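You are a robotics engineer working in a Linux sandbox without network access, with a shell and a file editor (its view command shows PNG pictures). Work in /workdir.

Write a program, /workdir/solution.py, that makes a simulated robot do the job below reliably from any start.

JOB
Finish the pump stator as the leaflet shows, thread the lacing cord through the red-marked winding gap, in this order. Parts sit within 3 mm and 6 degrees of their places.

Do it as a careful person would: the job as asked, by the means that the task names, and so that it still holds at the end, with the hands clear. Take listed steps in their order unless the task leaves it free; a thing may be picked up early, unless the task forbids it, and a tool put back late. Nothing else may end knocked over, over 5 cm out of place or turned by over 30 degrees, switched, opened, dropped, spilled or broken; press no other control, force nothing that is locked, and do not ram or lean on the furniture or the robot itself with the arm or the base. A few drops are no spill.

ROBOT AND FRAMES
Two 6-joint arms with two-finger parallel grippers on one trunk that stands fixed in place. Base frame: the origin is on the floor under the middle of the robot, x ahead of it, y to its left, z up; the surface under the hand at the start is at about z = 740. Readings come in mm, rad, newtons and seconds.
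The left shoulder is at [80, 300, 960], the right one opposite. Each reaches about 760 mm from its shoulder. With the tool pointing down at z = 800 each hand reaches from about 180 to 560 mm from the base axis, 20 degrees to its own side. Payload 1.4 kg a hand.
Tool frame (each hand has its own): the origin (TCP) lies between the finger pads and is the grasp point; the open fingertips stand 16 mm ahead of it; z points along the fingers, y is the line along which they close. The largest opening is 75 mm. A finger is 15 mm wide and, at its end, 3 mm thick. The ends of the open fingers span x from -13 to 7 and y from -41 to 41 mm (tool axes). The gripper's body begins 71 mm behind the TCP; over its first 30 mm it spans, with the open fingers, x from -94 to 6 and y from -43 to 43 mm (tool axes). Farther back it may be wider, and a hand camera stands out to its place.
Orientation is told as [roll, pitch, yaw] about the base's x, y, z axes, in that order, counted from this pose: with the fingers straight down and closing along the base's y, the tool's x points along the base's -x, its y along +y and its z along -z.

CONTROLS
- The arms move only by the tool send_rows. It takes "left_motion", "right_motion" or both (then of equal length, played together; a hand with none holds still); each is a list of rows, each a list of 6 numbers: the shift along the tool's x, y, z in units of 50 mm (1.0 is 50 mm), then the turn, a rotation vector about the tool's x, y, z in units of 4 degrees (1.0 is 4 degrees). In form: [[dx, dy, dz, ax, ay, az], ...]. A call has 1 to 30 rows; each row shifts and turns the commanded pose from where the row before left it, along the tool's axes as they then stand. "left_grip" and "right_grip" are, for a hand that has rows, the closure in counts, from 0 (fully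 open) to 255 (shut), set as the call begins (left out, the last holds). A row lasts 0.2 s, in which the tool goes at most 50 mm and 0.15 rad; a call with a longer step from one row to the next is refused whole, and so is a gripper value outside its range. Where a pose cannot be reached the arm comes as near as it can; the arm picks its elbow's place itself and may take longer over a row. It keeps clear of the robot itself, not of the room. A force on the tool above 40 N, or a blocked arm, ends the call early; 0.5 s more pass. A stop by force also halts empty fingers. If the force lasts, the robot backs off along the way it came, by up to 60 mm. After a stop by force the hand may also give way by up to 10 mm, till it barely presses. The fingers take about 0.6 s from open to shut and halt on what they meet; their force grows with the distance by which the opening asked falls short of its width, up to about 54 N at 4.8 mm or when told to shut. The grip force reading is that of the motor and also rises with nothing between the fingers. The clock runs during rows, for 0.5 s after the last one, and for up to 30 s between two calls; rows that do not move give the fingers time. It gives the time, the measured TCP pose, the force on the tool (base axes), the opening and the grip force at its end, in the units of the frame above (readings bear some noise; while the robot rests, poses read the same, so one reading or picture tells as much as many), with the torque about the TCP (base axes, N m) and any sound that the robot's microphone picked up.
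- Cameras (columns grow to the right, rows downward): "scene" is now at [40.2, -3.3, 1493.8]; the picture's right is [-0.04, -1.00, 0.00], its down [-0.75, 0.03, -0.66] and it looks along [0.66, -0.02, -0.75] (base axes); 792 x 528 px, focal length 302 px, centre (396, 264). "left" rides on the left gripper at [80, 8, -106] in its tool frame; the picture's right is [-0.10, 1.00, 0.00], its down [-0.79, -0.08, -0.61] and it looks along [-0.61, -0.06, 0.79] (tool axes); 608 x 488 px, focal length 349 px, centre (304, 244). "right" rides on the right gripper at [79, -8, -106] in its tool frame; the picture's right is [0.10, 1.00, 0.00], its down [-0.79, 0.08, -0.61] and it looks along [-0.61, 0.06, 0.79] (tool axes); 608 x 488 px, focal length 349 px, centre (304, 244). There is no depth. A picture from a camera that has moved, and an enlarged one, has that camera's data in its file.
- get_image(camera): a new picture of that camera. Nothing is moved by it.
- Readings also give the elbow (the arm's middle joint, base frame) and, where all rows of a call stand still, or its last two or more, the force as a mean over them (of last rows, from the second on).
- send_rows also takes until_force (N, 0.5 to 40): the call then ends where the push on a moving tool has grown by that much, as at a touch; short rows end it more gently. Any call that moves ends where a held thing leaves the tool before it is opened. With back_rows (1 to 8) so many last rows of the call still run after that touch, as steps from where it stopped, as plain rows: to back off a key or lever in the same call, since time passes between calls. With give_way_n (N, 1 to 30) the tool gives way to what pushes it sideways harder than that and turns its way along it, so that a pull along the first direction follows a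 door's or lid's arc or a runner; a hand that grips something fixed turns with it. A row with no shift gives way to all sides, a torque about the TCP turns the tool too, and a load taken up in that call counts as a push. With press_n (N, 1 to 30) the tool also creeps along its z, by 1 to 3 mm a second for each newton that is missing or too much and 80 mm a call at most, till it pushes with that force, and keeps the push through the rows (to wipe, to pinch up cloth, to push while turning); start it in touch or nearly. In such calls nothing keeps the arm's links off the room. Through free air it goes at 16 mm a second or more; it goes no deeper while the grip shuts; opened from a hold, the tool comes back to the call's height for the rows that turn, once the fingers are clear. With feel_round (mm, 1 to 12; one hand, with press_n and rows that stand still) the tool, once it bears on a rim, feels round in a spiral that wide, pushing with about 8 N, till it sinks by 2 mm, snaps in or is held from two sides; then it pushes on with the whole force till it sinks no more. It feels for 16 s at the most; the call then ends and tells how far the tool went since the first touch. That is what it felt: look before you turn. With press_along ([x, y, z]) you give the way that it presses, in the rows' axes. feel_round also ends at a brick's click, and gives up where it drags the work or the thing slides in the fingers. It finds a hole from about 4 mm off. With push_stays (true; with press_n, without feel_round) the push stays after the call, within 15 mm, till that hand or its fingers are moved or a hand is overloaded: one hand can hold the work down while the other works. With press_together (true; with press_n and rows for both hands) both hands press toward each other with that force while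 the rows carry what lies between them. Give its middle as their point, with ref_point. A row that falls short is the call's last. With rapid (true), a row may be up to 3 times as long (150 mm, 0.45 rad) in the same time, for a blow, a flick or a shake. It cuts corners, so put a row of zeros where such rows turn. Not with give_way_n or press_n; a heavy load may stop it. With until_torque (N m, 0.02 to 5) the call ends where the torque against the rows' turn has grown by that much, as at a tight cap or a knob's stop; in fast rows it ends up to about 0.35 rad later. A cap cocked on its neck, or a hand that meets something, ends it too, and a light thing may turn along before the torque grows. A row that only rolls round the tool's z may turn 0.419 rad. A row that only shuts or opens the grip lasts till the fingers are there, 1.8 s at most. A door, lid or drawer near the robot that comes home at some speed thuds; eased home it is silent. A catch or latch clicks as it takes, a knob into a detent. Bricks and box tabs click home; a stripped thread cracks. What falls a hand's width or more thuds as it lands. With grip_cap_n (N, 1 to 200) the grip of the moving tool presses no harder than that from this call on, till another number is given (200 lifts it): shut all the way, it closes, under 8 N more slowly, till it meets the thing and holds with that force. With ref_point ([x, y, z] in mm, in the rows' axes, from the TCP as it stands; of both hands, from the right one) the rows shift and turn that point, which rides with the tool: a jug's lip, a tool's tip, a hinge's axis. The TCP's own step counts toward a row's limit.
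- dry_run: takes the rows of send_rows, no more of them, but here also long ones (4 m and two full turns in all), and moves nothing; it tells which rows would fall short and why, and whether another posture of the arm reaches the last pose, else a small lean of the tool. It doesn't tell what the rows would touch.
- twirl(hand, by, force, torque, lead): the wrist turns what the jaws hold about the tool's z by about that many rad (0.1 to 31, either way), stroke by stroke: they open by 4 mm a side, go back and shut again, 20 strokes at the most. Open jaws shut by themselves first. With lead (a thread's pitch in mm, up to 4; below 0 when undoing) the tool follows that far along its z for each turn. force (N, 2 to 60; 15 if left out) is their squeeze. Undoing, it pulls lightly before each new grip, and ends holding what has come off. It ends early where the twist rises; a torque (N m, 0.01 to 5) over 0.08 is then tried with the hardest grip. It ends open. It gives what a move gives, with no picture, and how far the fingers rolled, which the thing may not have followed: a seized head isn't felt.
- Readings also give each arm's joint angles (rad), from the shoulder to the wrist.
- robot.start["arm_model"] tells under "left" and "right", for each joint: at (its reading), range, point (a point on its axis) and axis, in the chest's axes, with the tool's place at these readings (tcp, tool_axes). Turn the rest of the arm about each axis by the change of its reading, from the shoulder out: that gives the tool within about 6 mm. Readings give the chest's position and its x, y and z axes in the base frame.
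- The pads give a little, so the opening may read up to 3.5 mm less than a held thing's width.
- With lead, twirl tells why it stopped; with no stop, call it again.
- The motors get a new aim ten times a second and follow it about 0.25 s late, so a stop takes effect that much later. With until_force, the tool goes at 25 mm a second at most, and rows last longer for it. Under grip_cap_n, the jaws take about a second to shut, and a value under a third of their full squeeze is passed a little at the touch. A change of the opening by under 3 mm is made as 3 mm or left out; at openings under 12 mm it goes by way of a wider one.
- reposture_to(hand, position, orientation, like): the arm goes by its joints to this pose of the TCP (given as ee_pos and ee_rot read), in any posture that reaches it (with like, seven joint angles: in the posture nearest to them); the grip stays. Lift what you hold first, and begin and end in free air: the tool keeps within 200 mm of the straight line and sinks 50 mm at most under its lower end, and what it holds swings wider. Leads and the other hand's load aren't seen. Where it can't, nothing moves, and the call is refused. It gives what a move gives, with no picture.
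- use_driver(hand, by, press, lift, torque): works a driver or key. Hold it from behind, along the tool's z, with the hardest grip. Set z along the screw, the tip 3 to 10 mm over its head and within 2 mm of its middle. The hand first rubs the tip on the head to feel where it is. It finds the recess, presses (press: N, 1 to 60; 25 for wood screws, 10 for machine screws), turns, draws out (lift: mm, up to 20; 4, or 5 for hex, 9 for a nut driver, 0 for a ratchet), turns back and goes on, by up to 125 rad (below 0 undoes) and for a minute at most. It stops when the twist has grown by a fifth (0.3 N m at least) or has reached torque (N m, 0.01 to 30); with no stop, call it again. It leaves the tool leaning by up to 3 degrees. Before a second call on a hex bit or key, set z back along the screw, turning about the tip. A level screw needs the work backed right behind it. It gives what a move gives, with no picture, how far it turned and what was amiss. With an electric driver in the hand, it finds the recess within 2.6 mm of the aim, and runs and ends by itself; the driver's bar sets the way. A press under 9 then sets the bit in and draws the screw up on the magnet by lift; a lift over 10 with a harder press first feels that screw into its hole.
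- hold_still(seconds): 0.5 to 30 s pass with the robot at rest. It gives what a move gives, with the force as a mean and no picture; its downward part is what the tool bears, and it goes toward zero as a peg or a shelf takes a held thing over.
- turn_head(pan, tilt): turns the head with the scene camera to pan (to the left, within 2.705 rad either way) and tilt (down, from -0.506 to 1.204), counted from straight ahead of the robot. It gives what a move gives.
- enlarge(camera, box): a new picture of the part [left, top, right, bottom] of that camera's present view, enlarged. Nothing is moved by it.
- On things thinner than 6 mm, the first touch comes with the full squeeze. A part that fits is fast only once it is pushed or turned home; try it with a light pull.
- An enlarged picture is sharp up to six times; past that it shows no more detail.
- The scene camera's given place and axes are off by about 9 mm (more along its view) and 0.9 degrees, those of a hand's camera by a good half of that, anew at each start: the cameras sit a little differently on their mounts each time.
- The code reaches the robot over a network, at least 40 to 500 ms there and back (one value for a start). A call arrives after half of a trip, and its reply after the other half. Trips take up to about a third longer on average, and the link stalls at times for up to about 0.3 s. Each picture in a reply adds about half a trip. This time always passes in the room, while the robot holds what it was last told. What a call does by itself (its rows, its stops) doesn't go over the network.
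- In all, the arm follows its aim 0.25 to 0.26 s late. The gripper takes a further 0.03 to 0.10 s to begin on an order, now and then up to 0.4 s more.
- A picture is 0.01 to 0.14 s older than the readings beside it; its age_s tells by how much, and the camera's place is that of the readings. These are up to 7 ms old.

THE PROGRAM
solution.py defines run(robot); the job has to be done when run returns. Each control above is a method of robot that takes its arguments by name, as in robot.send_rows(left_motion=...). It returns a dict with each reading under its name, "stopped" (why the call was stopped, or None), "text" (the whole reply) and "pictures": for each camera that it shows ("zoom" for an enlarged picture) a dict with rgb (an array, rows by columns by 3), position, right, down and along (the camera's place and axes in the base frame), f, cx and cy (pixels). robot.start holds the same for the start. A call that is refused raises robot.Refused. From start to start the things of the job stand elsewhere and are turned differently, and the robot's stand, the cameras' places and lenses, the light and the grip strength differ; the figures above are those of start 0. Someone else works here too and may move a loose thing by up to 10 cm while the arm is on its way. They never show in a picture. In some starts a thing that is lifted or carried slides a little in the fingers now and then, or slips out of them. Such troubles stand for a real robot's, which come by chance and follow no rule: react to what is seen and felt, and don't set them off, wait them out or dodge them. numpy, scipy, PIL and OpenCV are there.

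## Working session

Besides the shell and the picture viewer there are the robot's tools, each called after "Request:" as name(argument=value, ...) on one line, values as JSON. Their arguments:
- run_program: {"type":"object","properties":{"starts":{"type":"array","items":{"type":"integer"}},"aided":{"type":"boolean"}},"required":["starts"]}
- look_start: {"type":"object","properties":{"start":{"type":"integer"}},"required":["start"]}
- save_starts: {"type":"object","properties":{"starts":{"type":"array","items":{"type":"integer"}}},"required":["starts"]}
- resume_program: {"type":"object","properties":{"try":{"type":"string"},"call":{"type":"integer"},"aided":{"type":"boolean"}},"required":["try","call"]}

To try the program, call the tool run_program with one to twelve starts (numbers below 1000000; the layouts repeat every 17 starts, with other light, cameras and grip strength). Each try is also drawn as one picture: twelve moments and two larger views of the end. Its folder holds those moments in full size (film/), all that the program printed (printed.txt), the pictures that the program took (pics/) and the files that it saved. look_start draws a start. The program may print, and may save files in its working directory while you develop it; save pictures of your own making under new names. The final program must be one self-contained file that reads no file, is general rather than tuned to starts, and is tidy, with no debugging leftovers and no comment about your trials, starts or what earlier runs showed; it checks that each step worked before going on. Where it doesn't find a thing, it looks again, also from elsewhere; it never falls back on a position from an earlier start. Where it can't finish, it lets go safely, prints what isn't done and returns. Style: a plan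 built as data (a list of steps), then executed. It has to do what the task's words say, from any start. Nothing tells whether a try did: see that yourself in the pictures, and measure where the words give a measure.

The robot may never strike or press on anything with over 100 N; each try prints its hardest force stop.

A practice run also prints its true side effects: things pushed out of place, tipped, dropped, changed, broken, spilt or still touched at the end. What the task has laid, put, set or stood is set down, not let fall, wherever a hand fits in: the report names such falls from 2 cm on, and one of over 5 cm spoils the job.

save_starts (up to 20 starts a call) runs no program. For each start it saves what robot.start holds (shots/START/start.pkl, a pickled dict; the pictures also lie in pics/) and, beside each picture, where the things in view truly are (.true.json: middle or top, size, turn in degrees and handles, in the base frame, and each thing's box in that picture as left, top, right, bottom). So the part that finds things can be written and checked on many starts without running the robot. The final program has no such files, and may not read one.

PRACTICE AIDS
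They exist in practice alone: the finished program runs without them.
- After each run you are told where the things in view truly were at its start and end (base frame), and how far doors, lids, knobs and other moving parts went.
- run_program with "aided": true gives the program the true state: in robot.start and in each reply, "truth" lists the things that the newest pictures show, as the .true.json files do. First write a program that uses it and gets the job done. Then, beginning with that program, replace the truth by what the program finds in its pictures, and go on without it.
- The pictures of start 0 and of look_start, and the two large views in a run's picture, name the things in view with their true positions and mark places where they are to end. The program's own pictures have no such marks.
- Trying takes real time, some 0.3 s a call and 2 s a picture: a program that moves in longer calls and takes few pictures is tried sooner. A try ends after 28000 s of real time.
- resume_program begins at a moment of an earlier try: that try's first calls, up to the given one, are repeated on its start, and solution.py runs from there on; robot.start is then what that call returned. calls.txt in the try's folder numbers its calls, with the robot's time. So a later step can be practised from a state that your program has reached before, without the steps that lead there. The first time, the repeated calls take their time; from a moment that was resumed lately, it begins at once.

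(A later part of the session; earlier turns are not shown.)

View /tmp/s.png

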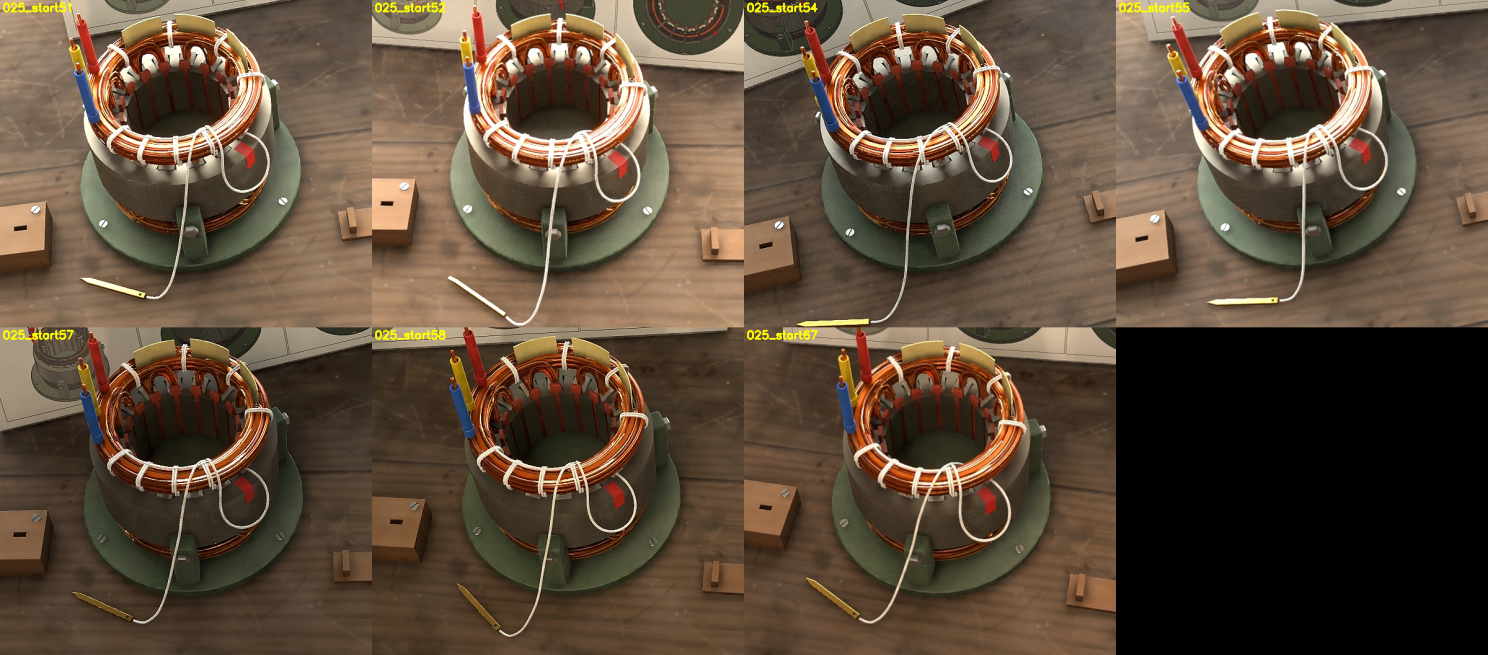

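```bash
cd /workdir/dev; ls; wc -l geom.py vision.py shapes.py body.py arm.py bench.py eyes.py grips.py hands.py work.py lace.py job.py; cat geom.py vision.py shapes.py
```

```text
__pycache__
arm.py
ba.py
bak
bench.py
body.py
build.py
calfit.py
calmodel.py
dbg.py
devlog.py
drive.json
drive.py
e1.py
e10.py
e11.py
e12.py
e2.py
e3.py
e4.py
e5.py
e6.py
e7.py
e8.py
e9.py
ed.py
eyes.py
feas.py
feas2.py
fing.py
geom.py
grips.py
hands.py
header.txt
job.py
kin.py
lace.py
lg
off.py
old_grips.py
old_work.py
ov.py
ov2.py
py
reach.py
resid.py
shapes.py
sheet.py
sm
vision.py
work.py
xl.py
xp1.py
   114 geom.py
   290 vision.py
   300 shapes.py
   115 body.py
   220 arm.py
   136 bench.py
   230 eyes.py
   300 grips.py
   293 hands.py
   196 work.py
   143 lace.py
   100 job.py
  2437 total
import collections
import contextlib
import functools
import heapq
import itertools

import cv2
import numpy as np
from scipy.spatial.transform import Rotation

# ---------------------------------------------------------------- geometry

X, Y, Z = np.eye(3)
HERE = np.eye(4)
POINTING_DOWN = np.diag([-1.0, 1.0, -1.0])


def rot(vector):
    return cv2.Rodrigues(np.asarray(vector, float))[0]


def rotvec(R):
    return Rotation.from_matrix(R).as_rotvec()


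def pose(R=np.eye(3), p=(0, 0, 0)):
    T = np.eye(4)
    T[:3, :3], T[:3, 3] = R, p
    return T


def shift(*p):
    return pose(p=np.ravel(p))


def turn(axis, degrees):
    return pose(rot(np.asarray(axis) * np.radians(degrees)))


def inv(T):
    return pose(T[:3, :3].T, -T[:3, :3].T @ T[:3, 3])


def squared(T):
    """T with the rounding errors taken out of its axes."""
    return pose(Rotation.from_matrix(T[:3, :3]).as_matrix(), T[:3, 3])


def apply(T, points):
    return np.asarray(points, float) @ T[:3, :3].T + T[:3, 3]


def unit(v):
    return v / np.maximum(np.linalg.norm(v, axis=-1, keepdims=True), 1e-9)


def nudged(T, twist):
    """T shifted by twist[:3] and turned about its own origin by twist[3:], in the outer axes."""
    return pose(rot(twist[3:]) @ T[:3, :3], T[:3, 3] + twist[:3])


def twist_to(A, B):
    return np.r_[B[:3, 3] - A[:3, 3], rotvec(B[:3, :3] @ A[:3, :3].T)]


def apart(A, B):
    """Distance (mm) and angle (degrees) between two poses."""
    twist = twist_to(A, B)
    return np.linalg.norm(twist[:3]), np.degrees(np.linalg.norm(twist[3:]))


def tool_axes(heading, tilt):
    """The tool leaning from straight down by tilt toward heading (degrees), closing level."""
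    return turn(Z, heading) @ turn(Y, -tilt) @ pose(POINTING_DOWN)


def headed(way):
    """A frame with x along this way and y level."""
    level = unit(np.cross(Z, way))
    return pose(np.column_stack([way, level, np.cross(way, level)]))


def station(angle, radius=0.0, z=0.0):
    """A frame on the stator: x points outward, y along the circle, z up."""
    return turn(Z, angle) @ shift(radius, 0, z)


def spread(mm, degrees):
    return np.r_[np.ones(3) * mm, np.ones(3) * np.radians(degrees)]


def cross_matrix(v):
    return np.cross(np.eye(3), v)


def leverage(T, point):
    """How a pose at this point, fixed to frame T, moves with a twist in T's own axes."""
    R = T[:3, :3]
    return np.block([[R, -cross_matrix(point - T[:3, 3]) @ R], [np.zeros((3, 3)), R]])


def box_distance(points, middle, half):
    beyond = np.abs(points - middle) - half
    return np.linalg.norm(np.maximum(beyond, 0), axis=-1) + np.minimum(beyond.max(-1), 0)


def rod_distance(points, a, b, radius):
    a, way = np.asarray(a, float), np.subtract(b, a)
    along = np.clip((points - a) @ way / (way @ way), 0, 1)
    return np.linalg.norm(points - a - along[..., None] * way, axis=-1) - radius


def line(a, b, step):
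    return np.linspace(a, b, int(np.linalg.norm(np.subtract(b, a)) / step) + 2)
from geom import *

# ---------------------------------------------------------------- fitting outlines to pictures

# A cue weighs the logarithms of red, green and blue so that the inside of an edge scores high.
DARK, DIM = (-0.6, -0.25, -0.15), (-1.6, -0.2, -0.2)
RED, BLUE, YELLOW = (1.3, -1.3, 0), (-0.8, 0, 0.8), (0, 1.0, -1.0)
COPPER, WHITE, EITHER = (0.8, 0, -0.8), (-0.6, 0, 0.8), (0, 0, 0)


class View:
    """A picture with its camera's pose (x right, y down, z along)."""

    def __init__(self, picture, T=None):
        self.rgb = np.asarray(picture["rgb"])
        self.plain = self.rgb.astype(np.float32)
        self.log = np.log(self.plain + 12)
        self.f, self.centre = picture["f"], np.array([picture["cx"], picture["cy"]]) - 0.5
        axes = np.column_stack([picture[k] for k in ("right", "down", "along")])
        self.told = pose(Rotation.from_matrix(axes).as_matrix(), picture["position"])
        self.T = self.told if T is None else T
        self.size = np.array(self.rgb.shape[1::-1])
        self.screens, self.blurred = [], {}

    def project(self, points):
        local = apply(inv(self.T), points)
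        depth = np.maximum(local[..., 2], 1.0)
        return self.centre + self.f * local[..., :2] / depth[..., None], depth

    def ray(self, pixel):
        xy = (np.asarray(pixel, float) - self.centre) / self.f
        return unit(np.concatenate([xy, np.ones_like(xy[..., :1])], -1) @ self.T[:3, :3].T)

    def at_height(self, pixel, z):
        ray, eye = self.ray(pixel), self.T[:3, 3]
        return eye + ray * ((z - eye[2]) / ray[..., 2])[..., None]

    def frames(self, points, border=4):
        pixels, depth = self.project(points)
        return ((pixels > border) & (pixels < self.size - 1 - border)).all(-1) & (depth > 20)

    def shows(self, points):
        shown = self.frames(points)
        for screen in self.screens:
            shown[shown] = ~hidden(points[shown], self.T[:3, 3], screen)
        return shown


def hidden(points, eye, solid):
    """Which of the points have something solid on the way to the eye."""
    if not len(points):
        return np.zeros(0, bool)
    span = np.linalg.norm(eye - points, axis=1)
    steps = np.r_[np.arange(2, 20, 1.5), np.arange(20, 150, 3.0), np.arange(150, 420, 9.0)]
    steps = steps[steps < span.max() - 20]
    spots = points[:, None] + unit(eye - points)[:, None] * steps[:, None]
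    return (solid(spots.reshape(-1, 3)).reshape(spots.shape[:2]) & (steps < span[:, None] - 20)).any(1)


def sample(image, pixels):
    flat = pixels.reshape(-1, pixels.shape[-2], 2).astype(np.float32)
    values = cv2.remap(image, flat, None, cv2.INTER_LINEAR, borderMode=cv2.BORDER_REPLICATE)
    return values.reshape(pixels.shape[:-1] + image.shape[2:])


def edge(a, b, outward, cue, step=1.5):
    """Rows of point, direction, outward direction and cue along a straight edge."""
    a, b = np.asarray(a, float), np.asarray(b, float)
    count = max(1, int(np.linalg.norm(b - a) / step))
    points = a + (b - a) * ((np.arange(count) + 0.5) / count)[:, None]
    return np.hstack([points, np.tile(np.r_[unit(b - a), outward, cue], (count, 1))])


def arc(radius, z, outward, cue, step, span=(0, 360), centre=(0, 0)):
    """The same along a level arc; outward is given as (radial, upward)."""
    count = max(1, int(np.radians(span[1] - span[0]) * radius / step))
    angles = np.radians(span[0] + (span[1] - span[0]) * (np.arange(count) + 0.5) / count)
    radial = np.c_[np.cos(angles), np.sin(angles), np.zeros(count)]
    return np.hstack([radial * radius + np.r_[centre, z], np.cross(Z, radial),
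                      radial * outward[0] + Z * outward[1], np.tile(cue, (count, 1))])


def moved(T, edges):
    R = T[:3, :3]
    return np.hstack([apply(T, edges[:, :3]), edges[:, 3:6] @ R.T, edges[:, 6:9] @ R.T, edges[:, 9:]])


def flanks(eye, centre, radius, low, high, cue, step=1.5):
    """The two contour lines of an upright cylinder."""
    toward = np.r_[eye[:2] - centre[:2], 0]
    lean = radius / np.linalg.norm(toward)
    rows = []
    for side in (-1, 1):
        normal = unit(toward) * lean + side * np.cross(Z, unit(toward)) * np.sqrt(max(1 - lean ** 2, 0))
        foot = np.r_[centre[:2], 0] + normal * radius
        rows.append(edge(foot + Z * low, foot + Z * high, normal, cue, step))
    return np.vstack(rows)


def contour(corners, eye, cue, steps=(1.2, 0.6)):
    """The contour of the convex body with these corners; steps are for long and for short edges."""
    middle = corners.mean(0)
    sight = unit(middle - eye)
    across = unit(np.cross(sight, (0.31, 0.52, 0.8)))
    rays = corners - eye
    flat = np.c_[rays @ across, rays @ np.cross(sight, across)] / (rays @ sight)[:, None]
    ring = corners[cv2.convexHull((flat * 1000).astype(np.float32), returnPoints=False)[:, 0]]
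    rows = []
    for a, b in zip(ring, np.roll(ring, -1, 0)):
        outward = unit(np.cross(a - eye, b - eye))
        rows.append(edge(a, b, outward * np.sign(outward @ (a - middle)), cue, steps[int(np.linalg.norm(b - a) < 12)]))
    return np.vstack(rows)


def outline(pieces, eye, cue):
    """The outline of several convex bodies together."""
    contours = [contour(corners, eye, cue) for corners in pieces]
    rows = np.vstack(contours)
    beside = rows[:, :3] + 0.15 * rows[:, 6:9] - eye
    return rows[~np.any([(beside @ each[:, 6:9].T < 0).all(1) for each in contours], 0)]


def image_edges(view, edges):
    """Pixels of edge points and their outward unit normals in the picture."""
    pixels, depth = view.project(edges[:, :3])
    along = unit(view.project(edges[:, :3] + 0.1 * edges[:, 3:6])[0] - pixels)
    normals = np.c_[along[:, 1], -along[:, 0]]
    outward = view.project(edges[:, :3] + 0.1 * edges[:, 6:9])[0] - pixels
    return pixels, normals * np.where((normals * outward).sum(1) < 0, -1, 1)[:, None], depth


def contrast(difference, cues):
    """How well a step in colour (inside less outside) suits each edge's cue."""
    signed = np.einsum("n...c,nc->n...", difference, cues)
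    unsigned = np.abs(difference).mean(-1)
    free = ~cues.any(1).reshape((-1,) + (1,) * (signed.ndim - 1))
    return np.maximum(np.where(free, unsigned, signed), 0)


def saturated(strength):
    return strength / (strength + 0.25)


def falls(profile):
    """The drop from inside to outside at each place along profiles across edges."""
    return (2 * (profile[:, 2:-4] + profile[:, 1:-5] - profile[:, 4:-2] - profile[:, 5:-1])
            + profile[:, :-6] - profile[:, 6:]) / 5


def seek_edges(view, edges, reach):
    """For each edge point, the offset (pixels) to the likeliest step within reach, and its strength."""
    pixels, normals, _ = image_edges(view, edges)
    pitch = max(0.5, reach / 12)
    half = int(np.ceil(reach / pitch)) + 18
    offsets = np.arange(-half, half + 1) * pitch
    along = np.c_[normals[:, 1], -normals[:, 0]]
    lines = pixels[:, None] + normals[:, None] * offsets[:, None]
    profile = sum(sample(view.plain, lines + along[:, None] * k) for k in (-2, -1, 0, 1, 2)) / 5
    steps = contrast(falls(np.log(profile + 12)), edges[:, 9:])
    # The soft border of a shadow goes on falling to both sides; a true edge does not.
    steps = saturated(np.maximum(steps[:, 10:-10] - np.minimum(steps[:, :-20], steps[:, 20:]), 0))
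    profile, offsets = profile[:, 10:-10], offsets[13:-13]
    here = steps[:, 4:-4]
    merit = here * (here >= steps[:, 3:-5]) * (here > steps[:, 5:-3]) * np.exp(-0.5 * (offsets[4:-4] / (0.6 * reach)) ** 2)
    rows, best = np.arange(len(edges)), merit.argmax(1) + 4
    strength = np.where(merit.max(1) > 0, steps[rows, best], 0)
    # Logarithms draw an edge toward its darker side, so its exact place is read from plain values.
    drops = falls(profile)
    drops = np.einsum("nkc,nc->nk", drops, unit(drops[rows, best]))
    for _ in range(3):
        best = best - 1 + np.argmax([drops[rows, best + k] for k in (-1, 0, 1)], 0)
    a, b, c = (drops[rows, best + k] for k in (-1, 0, 1))
    fine = 0.5 * (a - c) / np.minimum(a - 2 * b + c, -1e-6)
    return offsets[best] + np.clip(fine, -0.5, 0.5) * pitch, strength


def seen_edges(shape, T, view):
    """The edges of a shape at pose T that the view shows, in the shape's frame."""
    eye = apply(inv(T), view.T[:3, 3])
    edges = shape.edges(eye)
    endwise = np.abs((unit(eye - edges[:, :3]) * edges[:, 3:6]).sum(1))
    edges = edges[endwise < (0.95 if (endwise < 0.95).mean() > 0.5 else 0.998)]
    return edges[view.shows(apply(T, edges[:, :3]))]


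# A fitted pose, the share of its edges that were found, their number, the pose's covariance,
# and a finer measure than the share by which to compare fits.
Fit = collections.namedtuple("Fit", "T share count covariance merit", defaults=(0.0, 0, None, 0.0))


def refine(shape, views, T, doubt, reaches=(10, 6, 4, 2.5, 2), prior=None):
    """Pull the shape's edges onto the pictures' edges; doubt tells how far it may stray from prior."""
    prior = T if prior is None else prior
    stiffness = np.diag(1 / doubt ** 2) if doubt.ndim == 1 else np.linalg.inv(doubt)
    result = Fit(T)
    for reach in reaches:
        matches = []
        for view in views:
            local = seen_edges(shape, T, view)
            if len(local) >= 4:
                edges = moved(T, local)
                pixels, normals, _ = image_edges(view, edges)
                offsets, strength = seek_edges(view, edges, reach)
                matches.append((view, local[:, :3], normals, (pixels * normals).sum(1) + offsets, strength))
        if not matches:
            return result
        strength = np.concatenate([match[4] for match in matches])
        for scale in (reach, reach / 2, reach / 3, max(reach / 5, 0.5)):
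            rows, misses = [], []
            for view, local, normals, found, _ in matches:
                points = apply(T, local)
                pixels, depth = view.project(points)
                lean = -(normals * (pixels - view.centre)).sum(1) / view.f
                push = (np.c_[normals, lean] @ view.T[:3, :3].T) * (view.f / depth)[:, None]
                rows.append(np.hstack([push, np.cross(points - T[:3, 3], push)]))
                misses.append(found - (pixels * normals).sum(1))
            rows, misses = np.vstack(rows), np.concatenate(misses)
            weights = np.where(strength > 0.15, strength, 0) / (1 + (misses / scale) ** 2) ** 2
            weights = weights / max(1.5, reach / 2) ** 2
            normal = rows.T @ (rows * weights[:, None]) + stiffness
            T = nudged(T, np.linalg.solve(normal, rows.T @ (misses * weights) + stiffness @ twist_to(T, prior)))
        good = (strength > 0.2) & (np.abs(misses) < 1.2)
        merit = (np.minimum(strength / 0.4, 1) / (1 + misses ** 2)).sum() / (len(misses) + 4)
        result = Fit(T, good.mean(), int(good.sum()), np.linalg.inv(normal), merit)
    return result


def slide(shape, view, T, reach, blur=1.5):
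    """Shift the shape across the picture, by up to reach pixels, to where its edges suit best."""
    edges = seen_edges(shape, T, view)
    if len(edges) < 8:
        return 0.0, T
    edges = moved(T, edges[::len(edges) // 250 + 1])
    pixels, normals, depth = image_edges(view, edges)
    if blur not in view.blurred:
        view.blurred[blur] = cv2.GaussianBlur(view.log, (0, 0), blur * 0.7)
    smooth = view.blurred[blur]
    steps = np.arange(-reach, reach + 1, blur * 1.3)
< truncated lines 421-467 >
....astype(int) % 16
    for (column, row), way in zip(np.clip((pixels - centre) / 2 + 150, 0, 300).round().astype(int), ways):
        score += slopes[way][row:row + len(score), column + left:column + right]
    rows, columns = np.nonzero(score == cv2.dilate(score, np.ones((15, 15), np.uint8)))
    return [(score[rows[k], columns[k]] / len(ways), view.at_height((2 * (left + columns[k]), 2 * rows[k]), middle[2]) - middle)
            for k in np.argsort(-score[rows, columns])[:count]]
from vision import *

# ---------------------------------------------------------------- the stator and its parts

BENCH = -95.0


class Stator:
    """Its frame has the origin in the middle of the stack's top and x toward the open slots."""

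    PITCH = 22.5
    BORE, TOOTH, OUTSIDE = 40.9, 6.23, 75.0
    RING = (50.0, 70.0, 16.0, 31.0)
    SLOT, WEDGE_TOP, WEDGE_REST = 44.4, 11.0, 9.0
    GROOVE, GROOVE_FLOOR, GROOVE_PLAY = 60.0, 18.5, 1.25
    LEAD, COLLAR_TOP, LEAD_TOP, COLLAR, WIRE = 66.0, 39.0, 93.0, 4.25, 1.4
    LEADS = {"blue": 112.5, "yellow": 90.0, "red": 67.5}
    OPEN_SLOTS = (-56.25, -33.75, -11.25, 11.25, 33.75, 56.25)
    POCKETS = (22.5, -22.5, -67.5)
    TIES = (45, 0, -45, -90, 135, 157.5, 180, -157.5)
    GAP, KNOT = -135.0, (-63.0, -33.0, 24.0)
    MARK = (4.55, 16.5, 62.0)
    POSTS = (180, 60, -60)
    TIE = (1.8, 49.0, 71.0, 32.0)

    def __init__(self):
        self.spots = np.vstack([line(station(angle, self.LEAD, 36)[:3, 3], station(angle, self.LEAD, 92)[:3, 3], 3)
                                for angle in self.LEADS.values()])
        self.wedged = {a for a in np.arange(-168.75, 180, self.PITCH) if a not in self.OPEN_SLOTS}

    def solid(self, points):
        x, y, z = points.T
        radius, angle = np.hypot(x, y), np.degrees(np.arctan2(y, x))
        beside = np.abs(np.radians(angle % self.PITCH - self.PITCH / 2)) * radius
        inner, outer, low, high = self.RING
        stack = (z < -0.3) & (radius > self.BORE + 0.8) & (radius < self.OUTSIDE - 0.4)
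        ring = ((radius - (inner + outer) / 2) / 10.8) ** 4 + ((z - (low + high) / 2) / 8.3) ** 4 < 1
        legs = (z > 0) & (z < high - 5) & (radius > 48.5) & (radius < 61) & (beside < 4.3 + np.maximum(z - 8, 0) / 2)
        wedges = (z < self.WEDGE_TOP - 0.4) & (np.abs(radius - self.SLOT) < 1.2) & (beside < 4.2)
        return stack | ring | legs | (wedges & np.isin(self.slot_of(points), list(self.wedged)))

    def distance(self, points):
        flat = np.c_[np.hypot(points[:, 0], points[:, 1]), points[:, 2]]
        found = [box_distance(flat, (58, -45), (17, 45)), box_distance(flat, (60, 23.5), (6.5, 4)) - 4.5,
                 box_distance(flat, (54, 8), (7, 8)), box_distance(flat, (47, -91), (47, 4))]
        found += [box_distance(apply(inv(station(angle)), points), (85, 0, -58), (12, 10, 35)) for angle in self.POSTS]
        found.append(self.lead_distance(points))
        found.append(np.where(np.isin(self.slot_of(points), list(self.wedged)),
                              box_distance(flat, (self.SLOT, 0), (1.6, self.WEDGE_TOP)), np.inf))
        return np.min(found, 0)

    def lead_distance(self, points):
        feet = [station(angle, self.LEAD)[:3, 3] for angle in self.LEADS.values()]
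        return np.min([rod_distance(points, foot + Z * 31, foot + Z * top, radius)
                       for foot in feet for top, radius in ((self.LEAD_TOP - 1.5, 1.5), (36, self.COLLAR))], 0)

    def slot_of(self, points):
        return (np.degrees(np.arctan2(points[:, 1], points[:, 0])) // self.PITCH + 0.5) * self.PITCH

    def features(self, eye):
        def facing(T, sign):
            return sign * apply(inv(T), eye)[0] > 0.3 * np.linalg.norm(eye[:2] - T[:2, 3])

        for angle in np.arange(0, 360, self.PITCH):
            T, w = station(angle, self.BORE), self.TOOTH
            if facing(T, -1):
                yield "tooth top", moved(T, edge((0, 1 - w, 0), (0, w - 1, 0), Z, DARK, 1.2))
                for side in (-1, 1):
                    yield "tooth side", moved(T, edge((0, side * w, -1), (0, side * w, -25), side * Y, DIM, 2))
        for angle in self.wedged:
            T = station(angle, self.SLOT)
            yield "wedge", moved(T, box_edges(apply(inv(T), eye), (1.5, 4.5), 2, self.WEDGE_TOP, RED, foot=False))
        for colour, angle in self.LEADS.items():
            centre = station(angle, self.LEAD)[:3, 3]
            cue = {"blue": BLUE, "yellow": (-1.0, 1.4, -0.3), "red": (0.4, -1.4, 1.0)}[colour]
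            yield "collar", flanks(eye, centre, self.COLLAR, self.COLLAR_TOP - 7, self.COLLAR_TOP - 1, cue, 0.7)
            yield "lead", flanks(eye, centre, self.WIRE, self.COLLAR_TOP + 3, self.LEAD_TOP - 2, EITHER, 2)
            away = unit(np.r_[centre[:2] - eye[:2], 0]) * np.sign(eye[2] - self.LEAD_TOP)
            top, across = centre + Z * self.LEAD_TOP + away * 0.8, np.cross(Z, away) * 0.5
            yield "lead top", edge(top - across, top + across, Z + away, EITHER, 0.2)
        half, drop, start = self.MARK
        for radius, sign in ((self.OUTSIDE + 0.1, 1), (self.BORE - 0.1, -1)):
            T = station(self.GAP, radius)
            if facing(T, sign):
                for side in (-1, 1):
                    yield f"mark{sign}", moved(T, edge((0, side * half, -1), (0, side * half, 1 - drop), side * Y, RED, 1))
                yield f"mark foot{sign}", moved(T, edge((0, 1 - half, -drop), (0, half - 1, -drop), -Z, RED, 0.4))
        if eye[2] > 15:
            T = station(self.GAP)
            yield "mark end", moved(T, edge((start, 1 - half, 0), (start, half - 1, 0), -X, RED, 0.6))
            for side in (-1, 1):
                yield "mark top", moved(T, edge((start + 1, side * half, 0), (74, side * half, 0), side * Y, RED, 1))
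            rim = arc(self.OUTSIDE, 0, (1, 0), EITHER, 3)
            yield "rim", rim[(unit(eye - rim[:, :3]) * rim[:, 6:9]).sum(1) < 0]
        for angle in self.TIES:
            T = station(angle)
            half, inner, outer, top = self.TIE
            sight = unit(apply(inv(T), eye) - (60, 0, top))
            for side in (-1, 1):
                if sight[2] > 0.3 and abs(sight[1]) < 1.2 * sight[2]:
                    yield f"tie top {angle} {side}", moved(T, edge((56, side * half, top), (64, side * half, top), side * Y, WHITE, 1.2))
                for radius, sign in ((inner, -1), (outer, 1)):
                    if sign * sight[0] > 0.6:
                        yield f"tie{sign} {angle} {side}", moved(T, edge((radius, side * half, 20), (radius, side * half, 27), side * Y, WHITE, 1.2))
        if np.hypot(*eye[:2]) > self.OUTSIDE + 5:
            yield "stack", flanks(eye, np.zeros(3), self.OUTSIDE, -25, -1, EITHER, 1.5)

    def edges(self, eye):
        rows = np.vstack([rows for _, rows in self.features(eye)])
        return rows[~hidden(rows[:, :3], eye, self.solid)]


def box_edges(eye, half, low, high, cue, foot=True, trim=0.8, step=1.5):
    """The contour of an upright box."""
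    lows, highs = np.r_[-half[0], -half[1], low], np.r_[half[0], half[1], high]
    rows = []
    for along in range(3):
        i, j = (along + 1) % 3, (along + 2) % 3
        for si in (-1, 1):
            for sj in (-1, 1):
                corner = np.where(np.eye(3)[i] * si + np.eye(3)[j] * sj > 0, highs, lows)
                on_foot = along != 2 and corner[2] == low
                if ((eye[i] - corner[i]) * si > 0) != ((eye[j] - corner[j]) * sj > 0) and (foot or not on_foot):
                    a, b = corner.copy(), corner.copy()
                    a[along], b[along] = lows[along] + trim, highs[along] - trim
                    rows.append(edge(a, b, np.eye(3)[i] * si + np.eye(3)[j] * sj, cue, step))
    return np.vstack(rows) if rows else np.zeros((0, 12))


def level_ring(half, z):
    return np.array([(x * half[0], y * half[1], z) for x in (-1, 1) for y in (-1, 1)])


class Part:
    """A loose part. Its frame has the origin at the end that goes in first, and z along its length.

    In its rack, which is RACK high, that end stands FOOT over the bench. SHOWN is the stretch that shows when it is in place.
    It may lie at any of the ROLLS; LOOKALIKES are the turns that can't be told from afar then. A search is SURE at that rating.
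    """

    TURNS, ROLLS, LOOKALIKES, CORD, SURE = (0, 180), (0,), (HERE, turn(Z, 90)), np.inf, 0.45
    seated = lost = False

    def __init__(self, T, racked=False):
        self.T, self.racked = T, racked
        self.middle = Z * self.LENGTH / 2
        self.half = np.r_[self.HALF, self.LENGTH / 2]
        self.spots = np.vstack([line(corner, corner + Z * self.LENGTH, 4) for corner in level_ring(self.HALF, 0)])

    @classmethod
    def symmetries(cls):
        return [flip @ turn(Z, angle) for flip in (HERE, shift(Z * cls.LENGTH) @ turn(X, 180)) for angle in cls.TURNS]

    def twins(self):
        """The poses that this part may be taken to have; one from a rack keeps its sides as they are."""
        return [self.T] if self.racked else [self.T @ S for S in self.symmetries()]

    def edges(self, eye):
        return contour(self.CORNERS, eye, self.CUE)

    def distance(self, points):
        return box_distance(points, self.middle, self.half)

    @classmethod
    def lying(cls, roll=0):
        """Its pose when it lies level with its middle at the origin and its leading end toward x."""
        return turn(Y, -90) @ turn(Z, roll) @ shift(-Z * cls.LENGTH / 2)

    def favour(self, view, T):
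        """What else in a picture speaks for this pose."""
        return 0.0

    @property
    def centre(self):
        return apply(self.T, self.middle)

    def spine(self, low, high):
        return line(Z * low, Z * high, 3)


class Wedge(Part):
    NAME, CUE, HALF, LENGTH = "slot wedge", (1.0, -1.4, 0), (1.5, 4.5), 62.0
    FOOT, RACK, SHOWN = 8.0, 28.0, (55, 62)
    CORNERS = np.vstack([level_ring((1, 3.5), 0), level_ring(HALF, 2), level_ring(HALF, 60), level_ring((1, 3.5), 62)])


class Sleeve(Part):
    HALF, LENGTH = (3.8, 3.8), 45.0
    FOOT, RACK, SHOWN, LOOKALIKES = 20.0, 20.0, (10, 45), (HERE,)
    CORNERS = np.array([station(angle, radius, z)[:3, 3] for angle in range(0, 360, 15)
                        for radius, z in ((3.4, 0), (3.82, 0.4), (3.82, 44.6), (3.4, 45))])

    def edges(self, eye):
        return contour(self.CORNERS, eye, self.CUE, (1.5, 0.3))

    def twins(self):
        return [T @ turn(Z, angle) for T in super().twins()[::2] for angle in range(0, 360, 15)]

    def distance(self, points):
        return box_distance(np.c_[np.hypot(points[:, 0], points[:, 1]), points[:, 2]], (0, 22.5), (3.8, 22.5))


class BlueSleeve(Sleeve):
    NAME, CUE, COLOUR = "blue sleeve", BLUE, "blue"


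class YellowSleeve(Sleeve):
    NAME, CUE, COLOUR, SURE = "yellow sleeve", YELLOW, "yellow", 0.36


class RedSleeve(Sleeve):
    NAME, CUE, COLOUR, SURE = "red sleeve", RED, "red", 0.55


class Separator(Part):
    """A thin sheet, bent round a centre that lies on its -x."""

    NAME, CUE, HALF, LENGTH = "phase separator", (-1.0, 2.0, -1.0), (0.5, 17.0), 28.0
    FOOT, RACK, SHOWN = 12.0, 20.0, (20, 28)
    RADIUS, SPAN, TURNS, SURE = 60.0, 16.3, (0,), 0.3
    # Their rack goes on in a plate with the bodkin's two rests: middles, from the last separator, and half sizes.
    RACK_END = (((-1, 31, 10), (25, 7, 10)), ((-1, 82, 2), (14, 44, 2)), ((-1, 77, 7), (10, 3, 7)), ((-1, 117, 7), (10, 3, 7)))

    def __init__(self, T, racked=False):
        super().__init__(T, racked)
        self.spots = np.array([self.on_sheet(angle, z) for angle in np.linspace(-self.SPAN, self.SPAN, 9)
                               for z in np.linspace(0, self.LENGTH, 6)])
        joints = np.array([[self.on_sheet(angle, z, out) for z in (0, self.LENGTH) for out in (-self.HALF[0], self.HALF[0])]
                           for angle in np.linspace(-self.SPAN, self.SPAN, 6)])
        self.pieces = np.concatenate([joints[:-1], joints[1:]], 1)

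    def on_sheet(self, angle, z, out=0.0):
        return station(angle, self.RADIUS + out, z)[:3, 3] - X * self.RADIUS

    def spine(self, low, high):
        return self.spots[(self.spots[:, 2] >= low) & (self.spots[:, 2] <= high)]

    def edges(self, eye):
        return outline(self.pieces, eye, self.CUE)

    def distance(self, points):
        x, y, z = (points + X * self.RADIUS).T
        return box_distance(np.c_[np.hypot(x, y) - self.RADIUS, np.arctan2(y, x) * self.RADIUS, z], self.middle, self.half)


class Bodkin(Part):
    """Its point leads; the cord leaves its other end and reaches CORD mm from the knot on the stator."""

    NAME, CUE, HALF, LENGTH, CORD = "lacing bodkin", YELLOW, (1.5, 2.5), 58.0, 270.0
    SHOWN, ROLLS, EYE = (0, 15), (0, 90), 54.0
    LOOKALIKES = [flip @ turn(Z, roll) for flip in (HERE, shift(Z * LENGTH) @ turn(X, 180)) for roll in range(0, 360, 90)]
    CORNERS = np.vstack([level_ring((1.35, 0.15), 0.4), level_ring((1.35, 2.3), 8), level_ring((1.35, 2.3), 57.9)])

    @classmethod
    def symmetries(cls):
        return [turn(Z, angle) for angle in cls.TURNS]

    def twins(self):
        return [self.T]

    @property
    def tail(self):
        return apply(self.T, Z * self.LENGTH)

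    @property
    def width(self):
        """Its width as it lies, flat or on edge."""
        return 2 * self.HALF[int(abs(self.T[2, 0]) > 0.7)]

    def edges(self, eye):
        rows = [contour(self.CORNERS, eye, self.CUE, (1.5, 0.6)), flanks(eye, np.zeros(3), 0.95, 60, 63, WHITE, 0.5)]
        sight = unit(eye - self.middle)
        if (np.abs(sight[:2]) * self.HALF[::-1] > 0.55).all():
            crease = np.r_[np.sign(sight[:2]) * (1.35, 2.3), 0]
            rows.append(edge(crease + Z * 9, crease + Z * 56, crease, EITHER))
        if unit(eye - Z * self.EYE)[0] > 0.3:
            rows.append(moved(shift(self.HALF[0], 0, self.EYE) @ turn(Y, 90), arc(1.1, 0, (1, 0), (-0.8, -0.2, 0.6), 0.35)))
        return np.vstack(rows)

    def favour(self, view, T):
        """The white cord tells its tail from its point."""
        fan = np.array([[(x * k, y * k, 32 + k) for k in range(6)] for x in (-0.5, 0, 0.5) for y in (-0.5, 0, 0.5)])
        tail, point = (sample(view.log, view.project(apply(T, self.middle + fan * way))[0])[..., 2].mean(1).max() for way in (1, -1))
        return 0.3 * np.tanh(2 * (tail - point))


class Rests:
    """The bodkin's two rests and their plate, given as boxes."""

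    def __init__(self, boxes):
        self.boxes = boxes

    def edges(self, eye):
        rows = []
        for (middle, half), (along, i, j) in itertools.product(self.boxes, ((X, Y, Z), (Y, X, Z), (Z, X, Y))):
            for one, other in itertools.product((i, -i), (j, -j) if along is Z else (j,)):
                corner, way = middle + (half - 0.2) * (one + other), along * (half - 1)
                if max((eye - corner) @ one, (eye - corner) @ other) > 0:
                    rows.append(edge(corner - way, corner + way, one + other, EITHER, 1 + half[1] / 40))
        return np.vstack(rows)
```

```bash
cd /workdir/dev; cat body.py arm.py
```

```text
from shapes import *

# ---------------------------------------------------------------- the arm's build


class Linkage:
    """Joints: swing, shoulder, elbow, wrist pitch, wrist side, roll; all zero stands straight up."""

    LINKS = ((0, 0, 0), (20.0, 0, 0), (0, 0, 264.0), (0, 0, 252.2), (0, 0, 73.8), (0, 0, 0))
    AXES = (Z, Y, Y, Y, X, Z)
    TOOL = (43.5, 0, 166.7)
    LOW = np.array([-2.5, -1.5, 0.0, -1.29, -1.53, -2.05])
    HIGH = np.array([2.5, 2.05, 2.8, 1.77, 1.53, 2.05])
    TRUNK = 70.0

    def __init__(self, root):
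        self.root = root

    def frames(self, joints):
        T, frames = self.root, []
        for link, axis, angle in zip(self.LINKS, self.AXES, joints):
            T = T @ pose(rot(axis * angle), link)
            frames.append(T)
        return frames + [T @ shift(self.TOOL)]

    def tool(self, joints):
        return self.frames(joints)[-1]

    def solve(self, T):
        """The joint angles for tool poses, and how many mm the wrist could go farther out or nearer to the trunk."""
        upper, fore, last = (link[2] for link in self.LINKS[2:5])
        T = inv(self.root) @ T
        x, y, z = (T[..., :3, :] @ np.r_[np.negative(self.TOOL), 1]).T
        swing = np.arctan2(y, x)
        north, west, upward = (T[..., k, :3].T for k in range(3))
        forward, sideways = north * np.cos(swing) + west * np.sin(swing), west * np.cos(swing) - north * np.sin(swing)
        pitch = np.pi - np.arctan2(forward[2], -upward[2])
        side, roll = -np.arcsin(np.clip(sideways[2], -1, 1)), np.arctan2(sideways[0], sideways[1])
        ahead, up = np.hypot(x, y) - self.LINKS[1][0] - last * np.sin(pitch), z - last * np.cos(pitch)
        span = np.hypot(ahead, up)
        elbow = np.arccos(np.clip((span ** 2 - upper ** 2 - fore ** 2) / (2 * upper * fore), -1, 1))
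        shoulder = np.arctan2(ahead, up) - np.arctan2(fore * np.sin(elbow), upper + fore * np.cos(elbow))
        reach = np.minimum(upper + fore - span, np.minimum(x, x - last * np.sin(pitch) * np.cos(swing)) - self.TRUNK)
        return np.stack([swing, shoulder, elbow, pitch - shoulder - elbow, side, roll], -1), reach

    def spare(self, T, offsets=0.0):
        """What is left to the nearest limit, counting a degree of a joint as 2 mm of reach."""
        joints, reach = self.solve(T)
        below, above = joints - offsets - self.LOW, self.HIGH - joints + offsets
        return np.minimum(reach, 2 * np.degrees(np.minimum(np.delete(below, 2, -1).min(-1), above.min(-1))))


class Gripper:
    """The hand's shape in its tool frame."""

    FRONT, TIP, ROOT = 7.0, 16.0, -71.0
    BACK = ((-71, -47, -35, -19, -1, 16), (-88, -88, -64, -42, -24, -4.2))
    THICK = ((-71, -45, -40, -10.2, 16), (22, 22, 20.4, 7.9, 3.3))
    BODY = ((-44, 0, -79), (50, 43, 8))
    SHUT_TIP = level_ring((5.6, 3.3), 16) + X * 1.4
    MOTOR = ((-43.5, 0, -110), (-43.5, 0, -175), 31)

    def __init__(self, side):
        self.side = side
        self.camera = np.array([90, 8 * side, -120.0])
        self.stick = (self.camera * (0, 1, 1) - X * 15, self.camera, 6)
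        self.stored = {}

    def balls(self, opening):
        """Rows of centre and radius that cover its surface."""
        opening = round(opening)
        if opening not in self.stored:
            skin = []
            for z in np.r_[np.arange(self.TIP, -14, -2.0), np.arange(-14, self.ROOT, -3.0)]:
                back, thick = np.interp(z, *self.BACK), np.interp(z, *self.THICK)
                rim = [line((self.FRONT, 0, z), (self.FRONT, thick, z), 3),
                       line((self.FRONT, thick, z), (back, thick, z), 3 if z > -14 else 9),
                       line((back, thick, z), (back, 0, z), 4)]
                skin += [(np.vstack(rim) + Y * opening / 2) * (1, side, 1) for side in (-1, 1)]
            middle, half = np.array(self.BODY)
            corners = [middle + half * (x, y, 1) for x, y in ((1, 1), (1, -1), (-1, -1), (-1, 1), (1, 1))]
            skin += [line(a, b, 4) - Z * drop for a, b in zip(corners, corners[1:]) for drop in (0, 8, 16)]
            skin = np.vstack(skin)
            rods = [(line(a, b, radius / 2), radius) for a, b, radius in (self.MOTOR, self.stick)]
            rods.append((self.camera[None], 16))
            self.stored[opening] = np.vstack([np.c_[skin, np.zeros(len(skin))]]
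                                             + [np.c_[spots, np.full(len(spots), r)] for spots, r in rods])
        return self.stored[opening]

    def distance(self, points, opening):
        x, y, z = points.T
        beside = np.abs(y) - opening / 2
        finger = np.max([x - self.FRONT, (np.interp(z, *self.BACK) - x) * 0.65, -beside,
                         (beside - np.interp(z, *self.THICK)) * 0.92, z - self.TIP, self.ROOT - z], 0)
        return np.min([finger, box_distance(points, *self.BODY), rod_distance(points, *self.MOTOR),
                       rod_distance(points, *self.stick), np.linalg.norm(points - self.camera, axis=1) - 16], 0)


class Fingers:
    """The fingers' outline as their own camera sees it."""

    OUTER = ((7, 3.3, 16), (7, 7.86, -10.15), (7, 20.36, -40))
    INNER = ((7, 0, 16), (-4.15, 0, 16), (-24, 1.26, -1), (-42, 2.89, -19))

    def __init__(self, opening):
        rows = []
        for side in (-1, 1):
            for chain, outward in ((self.OUTER, Y * side), (self.INNER, Z - X / 2)):
                corners = (np.array(chain) + Y * opening / 2) * (1, side, 1)
                rows += [edge(a + unit(b - a), b - unit(b - a), outward, EITHER, 1.2)
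                         for a, b in zip(corners, corners[1:])]
        self.rows = np.vstack(rows)

    def edges(self, eye):
        return self.rows
from body import *

# ---------------------------------------------------------------- moving an arm


class Trouble(Exception):
    """A step did not work out."""


class Unreachable(Trouble):
    """An arm can't get to where it is wanted; nothing has moved."""


class Lost(Trouble):
    """A part is not where it should be."""

    def __init__(self, part):
        super().__init__(f"the {part.NAME} is not where it should be")
        self.part = part


class Arm:
    """An arm's readings, the joint angles it was last told, and what is known of its errors."""

    WIDEST = 75.0
    PLAY = np.radians([0.1, 0.06, 0.06, 0.12, 0.18, 0.2])

    def __init__(self, robot, name):
        self.robot, self.name = robot, name
        first, shoulder = np.add(robot.start["arm_model"][name]["point"][:2], robot.start["chest position"])
        self.on_base = Linkage(shift(first[0], first[1], shoulder[2]))
        self.linkage = Linkage(self.on_base.root)
        self.gripper = Gripper(np.sign(first[1]))
        self.offsets, self.untrimmed = np.zeros(6), None
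        self.note(robot.start)
        self.told = self.read.copy()
        picture = robot.start["pictures"][name]
        self.mount = inv(self.tool) @ View(picture).told
        self.lens = picture["f"], np.array(picture["rgb"].shape[1::-1])
        self.held = self.hold = self.in_hand = self.partner = self.stopped = None

    def note(self, reply):
        R = Rotation.from_euler("xyz", reply[self.name + "_ee_rot"]).as_matrix() @ POINTING_DOWN
        self.read = self.on_base.solve(pose(R, reply[self.name + "_ee_pos"]))[0]
        self.opening = reply[self.name + "_opening"]
        self.force = np.array(reply.get(self.name + "_mean force", reply[self.name + "_wrist_force"]))

    @property
    def joints(self):
        return self.read + self.offsets

    @property
    def tool(self):
        return self.linkage.tool(self.joints)

    @property
    def aim(self):
        """Where the tool would be if the joints did just as they were told."""
        return self.linkage.tool(self.told + self.offsets)

    @property
    def lag(self):
        return twist_to(self.tool, self.aim)[:3]

    @property
    def camera(self):
        return self.tool @ self.mount

    def joints_for(self, T):
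        return self.linkage.solve(T)[0]

    def spare(self, T):
        return self.linkage.spare(T, self.offsets)

    def limbs(self, joints):
        frames = self.linkage.frames(joints)
        elbow, wrist, hand = (frames[k][:3, 3] for k in (2, 3, 4))
        return frames[-1], [(elbow, wrist, 38), (wrist, hand, 52)]

    def balls(self, joints, opening, carrying=True):
        """The tool's pose, and rows of centre and radius that cover forearm, hand and load."""
        T, limbs = self.limbs(joints)
        hand = self.gripper.balls(opening)
        rows = [np.c_[apply(T, hand[:, :3]), hand[:, 3]]]
        rows += [np.insert(line(a, b, 25), 3, radius, 1) for a, b, radius in limbs]
        if self.held and carrying:
            rows.append(np.insert(apply(T @ self.in_hand, self.held.spots), 3, 0, 1))
        return T, np.vstack(rows)

    def distance(self, points, joints, opening):
        T, limbs = self.limbs(joints)
        found = np.min([rod_distance(points, *limb) for limb in limbs], 0)
        local = apply(inv(T), points)
        rough = np.linalg.norm(local - (0, 0, -70), axis=1) - 140
        near = rough < 30
        rough[near] = self.gripper.distance(local[near], opening)
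        return np.minimum(found, rough)

    def follow(self, path, opening=None, **options):
        """Run through these true joint angles, one row each; False if something stopped the arm."""
        if opening is not None:
            options[self.name + "_grip"] = int(np.clip(round(255 * (1 - opening / self.WIDEST)), 0, 255))
        for first in range(0, len(path), 30):
            chunk = np.array(path[first:first + 30]) - self.offsets
            poses = [self.linkage.tool(joints) for joints in [self.told, *chunk]]
            steps = [inv(a) @ b for a, b in zip(poses, poses[1:])]
            rows = [[*(step[:3, 3] / 50), *(np.degrees(rotvec(step[:3, :3])) / 4)] for step in steps]
            reply = self.robot.send_rows(**{self.name + "_motion": rows}, **options)
            trailing = self.told - self.read
            for arm in (self, self.partner):
                arm.note(reply)
            self.stopped = reply["stopped"] or ("out of reach" if "out of reach" in reply["text"] else None)
            self.told = self.read + trailing * (not reply["stopped"]) if self.stopped else chunk[-1]
            for arm in (self, self.partner):
                if arm.held and arm.opening < arm.hold.width / 3 - 0.4:
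                    raise Lost(arm.held)
            if self.stopped:
                return False
        return True

    def swing(self, start, goal, step=36.0):
        """Joint angles on the straight way between two postures, a row apart."""
        samples = [self.linkage.tool(joints) for joints in np.linspace(start, goal, 6)]
        gaps = np.array([apart(a, b) for a, b in zip(samples, samples[1:])])
        rows = 5 * max((gaps / (step, min(step / 5, 7.5))).max(), np.abs(goal - start).max() / 5 / 0.14)
        return list(np.linspace(start, goal, int(rows) + 2)[1:])

    def straight(self, start, goal, step=12.0):
        """Joint angles on the straight way between two tool poses."""
        distance, angle = apart(start, goal)
        rows = int(max(distance / step, angle / min(step / 2, 7))) + 1
        twist = twist_to(start, goal)
        return [self.joints_for(nudged(start, twist * (k + 1) / rows)) for k in range(rows)]

    def glide(self, goal, step=12.0, pause=3, **options):
        path = self.straight(self.aim, goal, step)
        return self.follow(path + path[-1:] * pause, **options)

    def rest(self, rows=1, **options):
        return self.follow([self.told + self.offsets] * rows, **options)

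    @property
    def trimmed(self):
        return self.untrimmed is not None

    def trim(self, T):
        """Correct the arm's place by T, for the neighbourhood of this posture."""
        if not self.trimmed:
            self.untrimmed = self.linkage.root
        self.linkage.root = squared(T @ self.linkage.root)

    def untrim(self):
        if self.trimmed:
            self.linkage.root, self.untrimmed = self.untrimmed, None

    def keep(self, part, hold):
        self.held, self.hold, self.in_hand = part, hold, inv(hold.T)

    def let_go(self, gape):
        self.held = None
        self.rest(4, opening=self.hold.width + gape)

    def sensitivity(self, point):
        """How a pose seen at this point shifts with each joint's offset and with the camera's mount."""
        frames = self.linkage.frames(self.joints)
        columns = []
        for T, axis in zip(frames, self.linkage.AXES):
            axis = T[:3, :3] @ axis
            columns.append(np.r_[np.cross(axis, point - T[:3, 3]), axis])
        return np.hstack([np.array(columns).T, leverage(frames[-1], point)])


class Calibration:
    """A Kalman filter over the robot's place at the stator, its joint offsets and its camera mounts."""

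    def __init__(self, arms):
        self.slices = {arm: slice(6 + 12 * k, 18 + 12 * k) for k, arm in enumerate(arms)}
        each = np.r_[np.radians([1.0, 1.0, 1.0, 2.5, 2.5, 2.5]), spread(6, 0.5)]
        self.P = np.diag(np.r_[12, 12, 3, np.radians([0.01, 0.01, 1.0]), each, each] ** 2)

    def move_base(self, T):
        for arm in self.slices:
            arm.linkage.root = T @ arm.linkage.root
            if arm.trimmed:
                arm.untrimmed = T @ arm.untrimmed

    def set_mount(self, arm, mount, covariance):
        arm.mount = mount
        block = slice(self.slices[arm].start + 6, self.slices[arm].stop)
        self.P[block, block] = covariance + np.diag(spread(0.3, 0.05) ** 2)

    def model(self, arm, point):
        H = np.zeros((6, len(self.P)))
        H[:, self.slices[arm]] = arm.sensitivity(point)
        H[:, :6] = np.eye(6)
        H[:3, 3:6] = -cross_matrix(point)
        play = H[:, self.slices[arm]][:, :6] * arm.PLAY
        return H, play @ play.T + np.diag(spread(0.5, 0.1) ** 2)

    def doubt(self, arm, point):
        """The covariance of where this arm's camera would see a pose that is fixed to the bench."""
        H, noise = self.model(arm, point)
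        return H @ self.P @ H.T + noise

    def learn(self, arm, seen, covariance):
        """Take in a sighting of the stator, given in the camera's frame."""
        total = np.zeros(len(self.P))
        for _ in range(3):
            found = arm.camera @ seen
            H, noise = self.model(arm, found[:3, 3])
            gain = self.P @ H.T @ np.linalg.inv(H @ self.P @ H.T + noise + 4 * covariance)
            change = gain @ (twist_to(found, HERE) + H @ total) - total
            total += change
            self.move_base(nudged(HERE, change[:6]))
            for each, block in self.slices.items():
                each.offsets = each.offsets + change[block][:6]
                each.mount = nudged(HERE, change[block][6:]) @ each.mount
        self.P = (np.eye(len(self.P)) - gain @ H) @ self.P
        joints = np.arange(6) + self.slices[arm].start
        self.P[joints, joints] += (0.3 * arm.PLAY) ** 2
```

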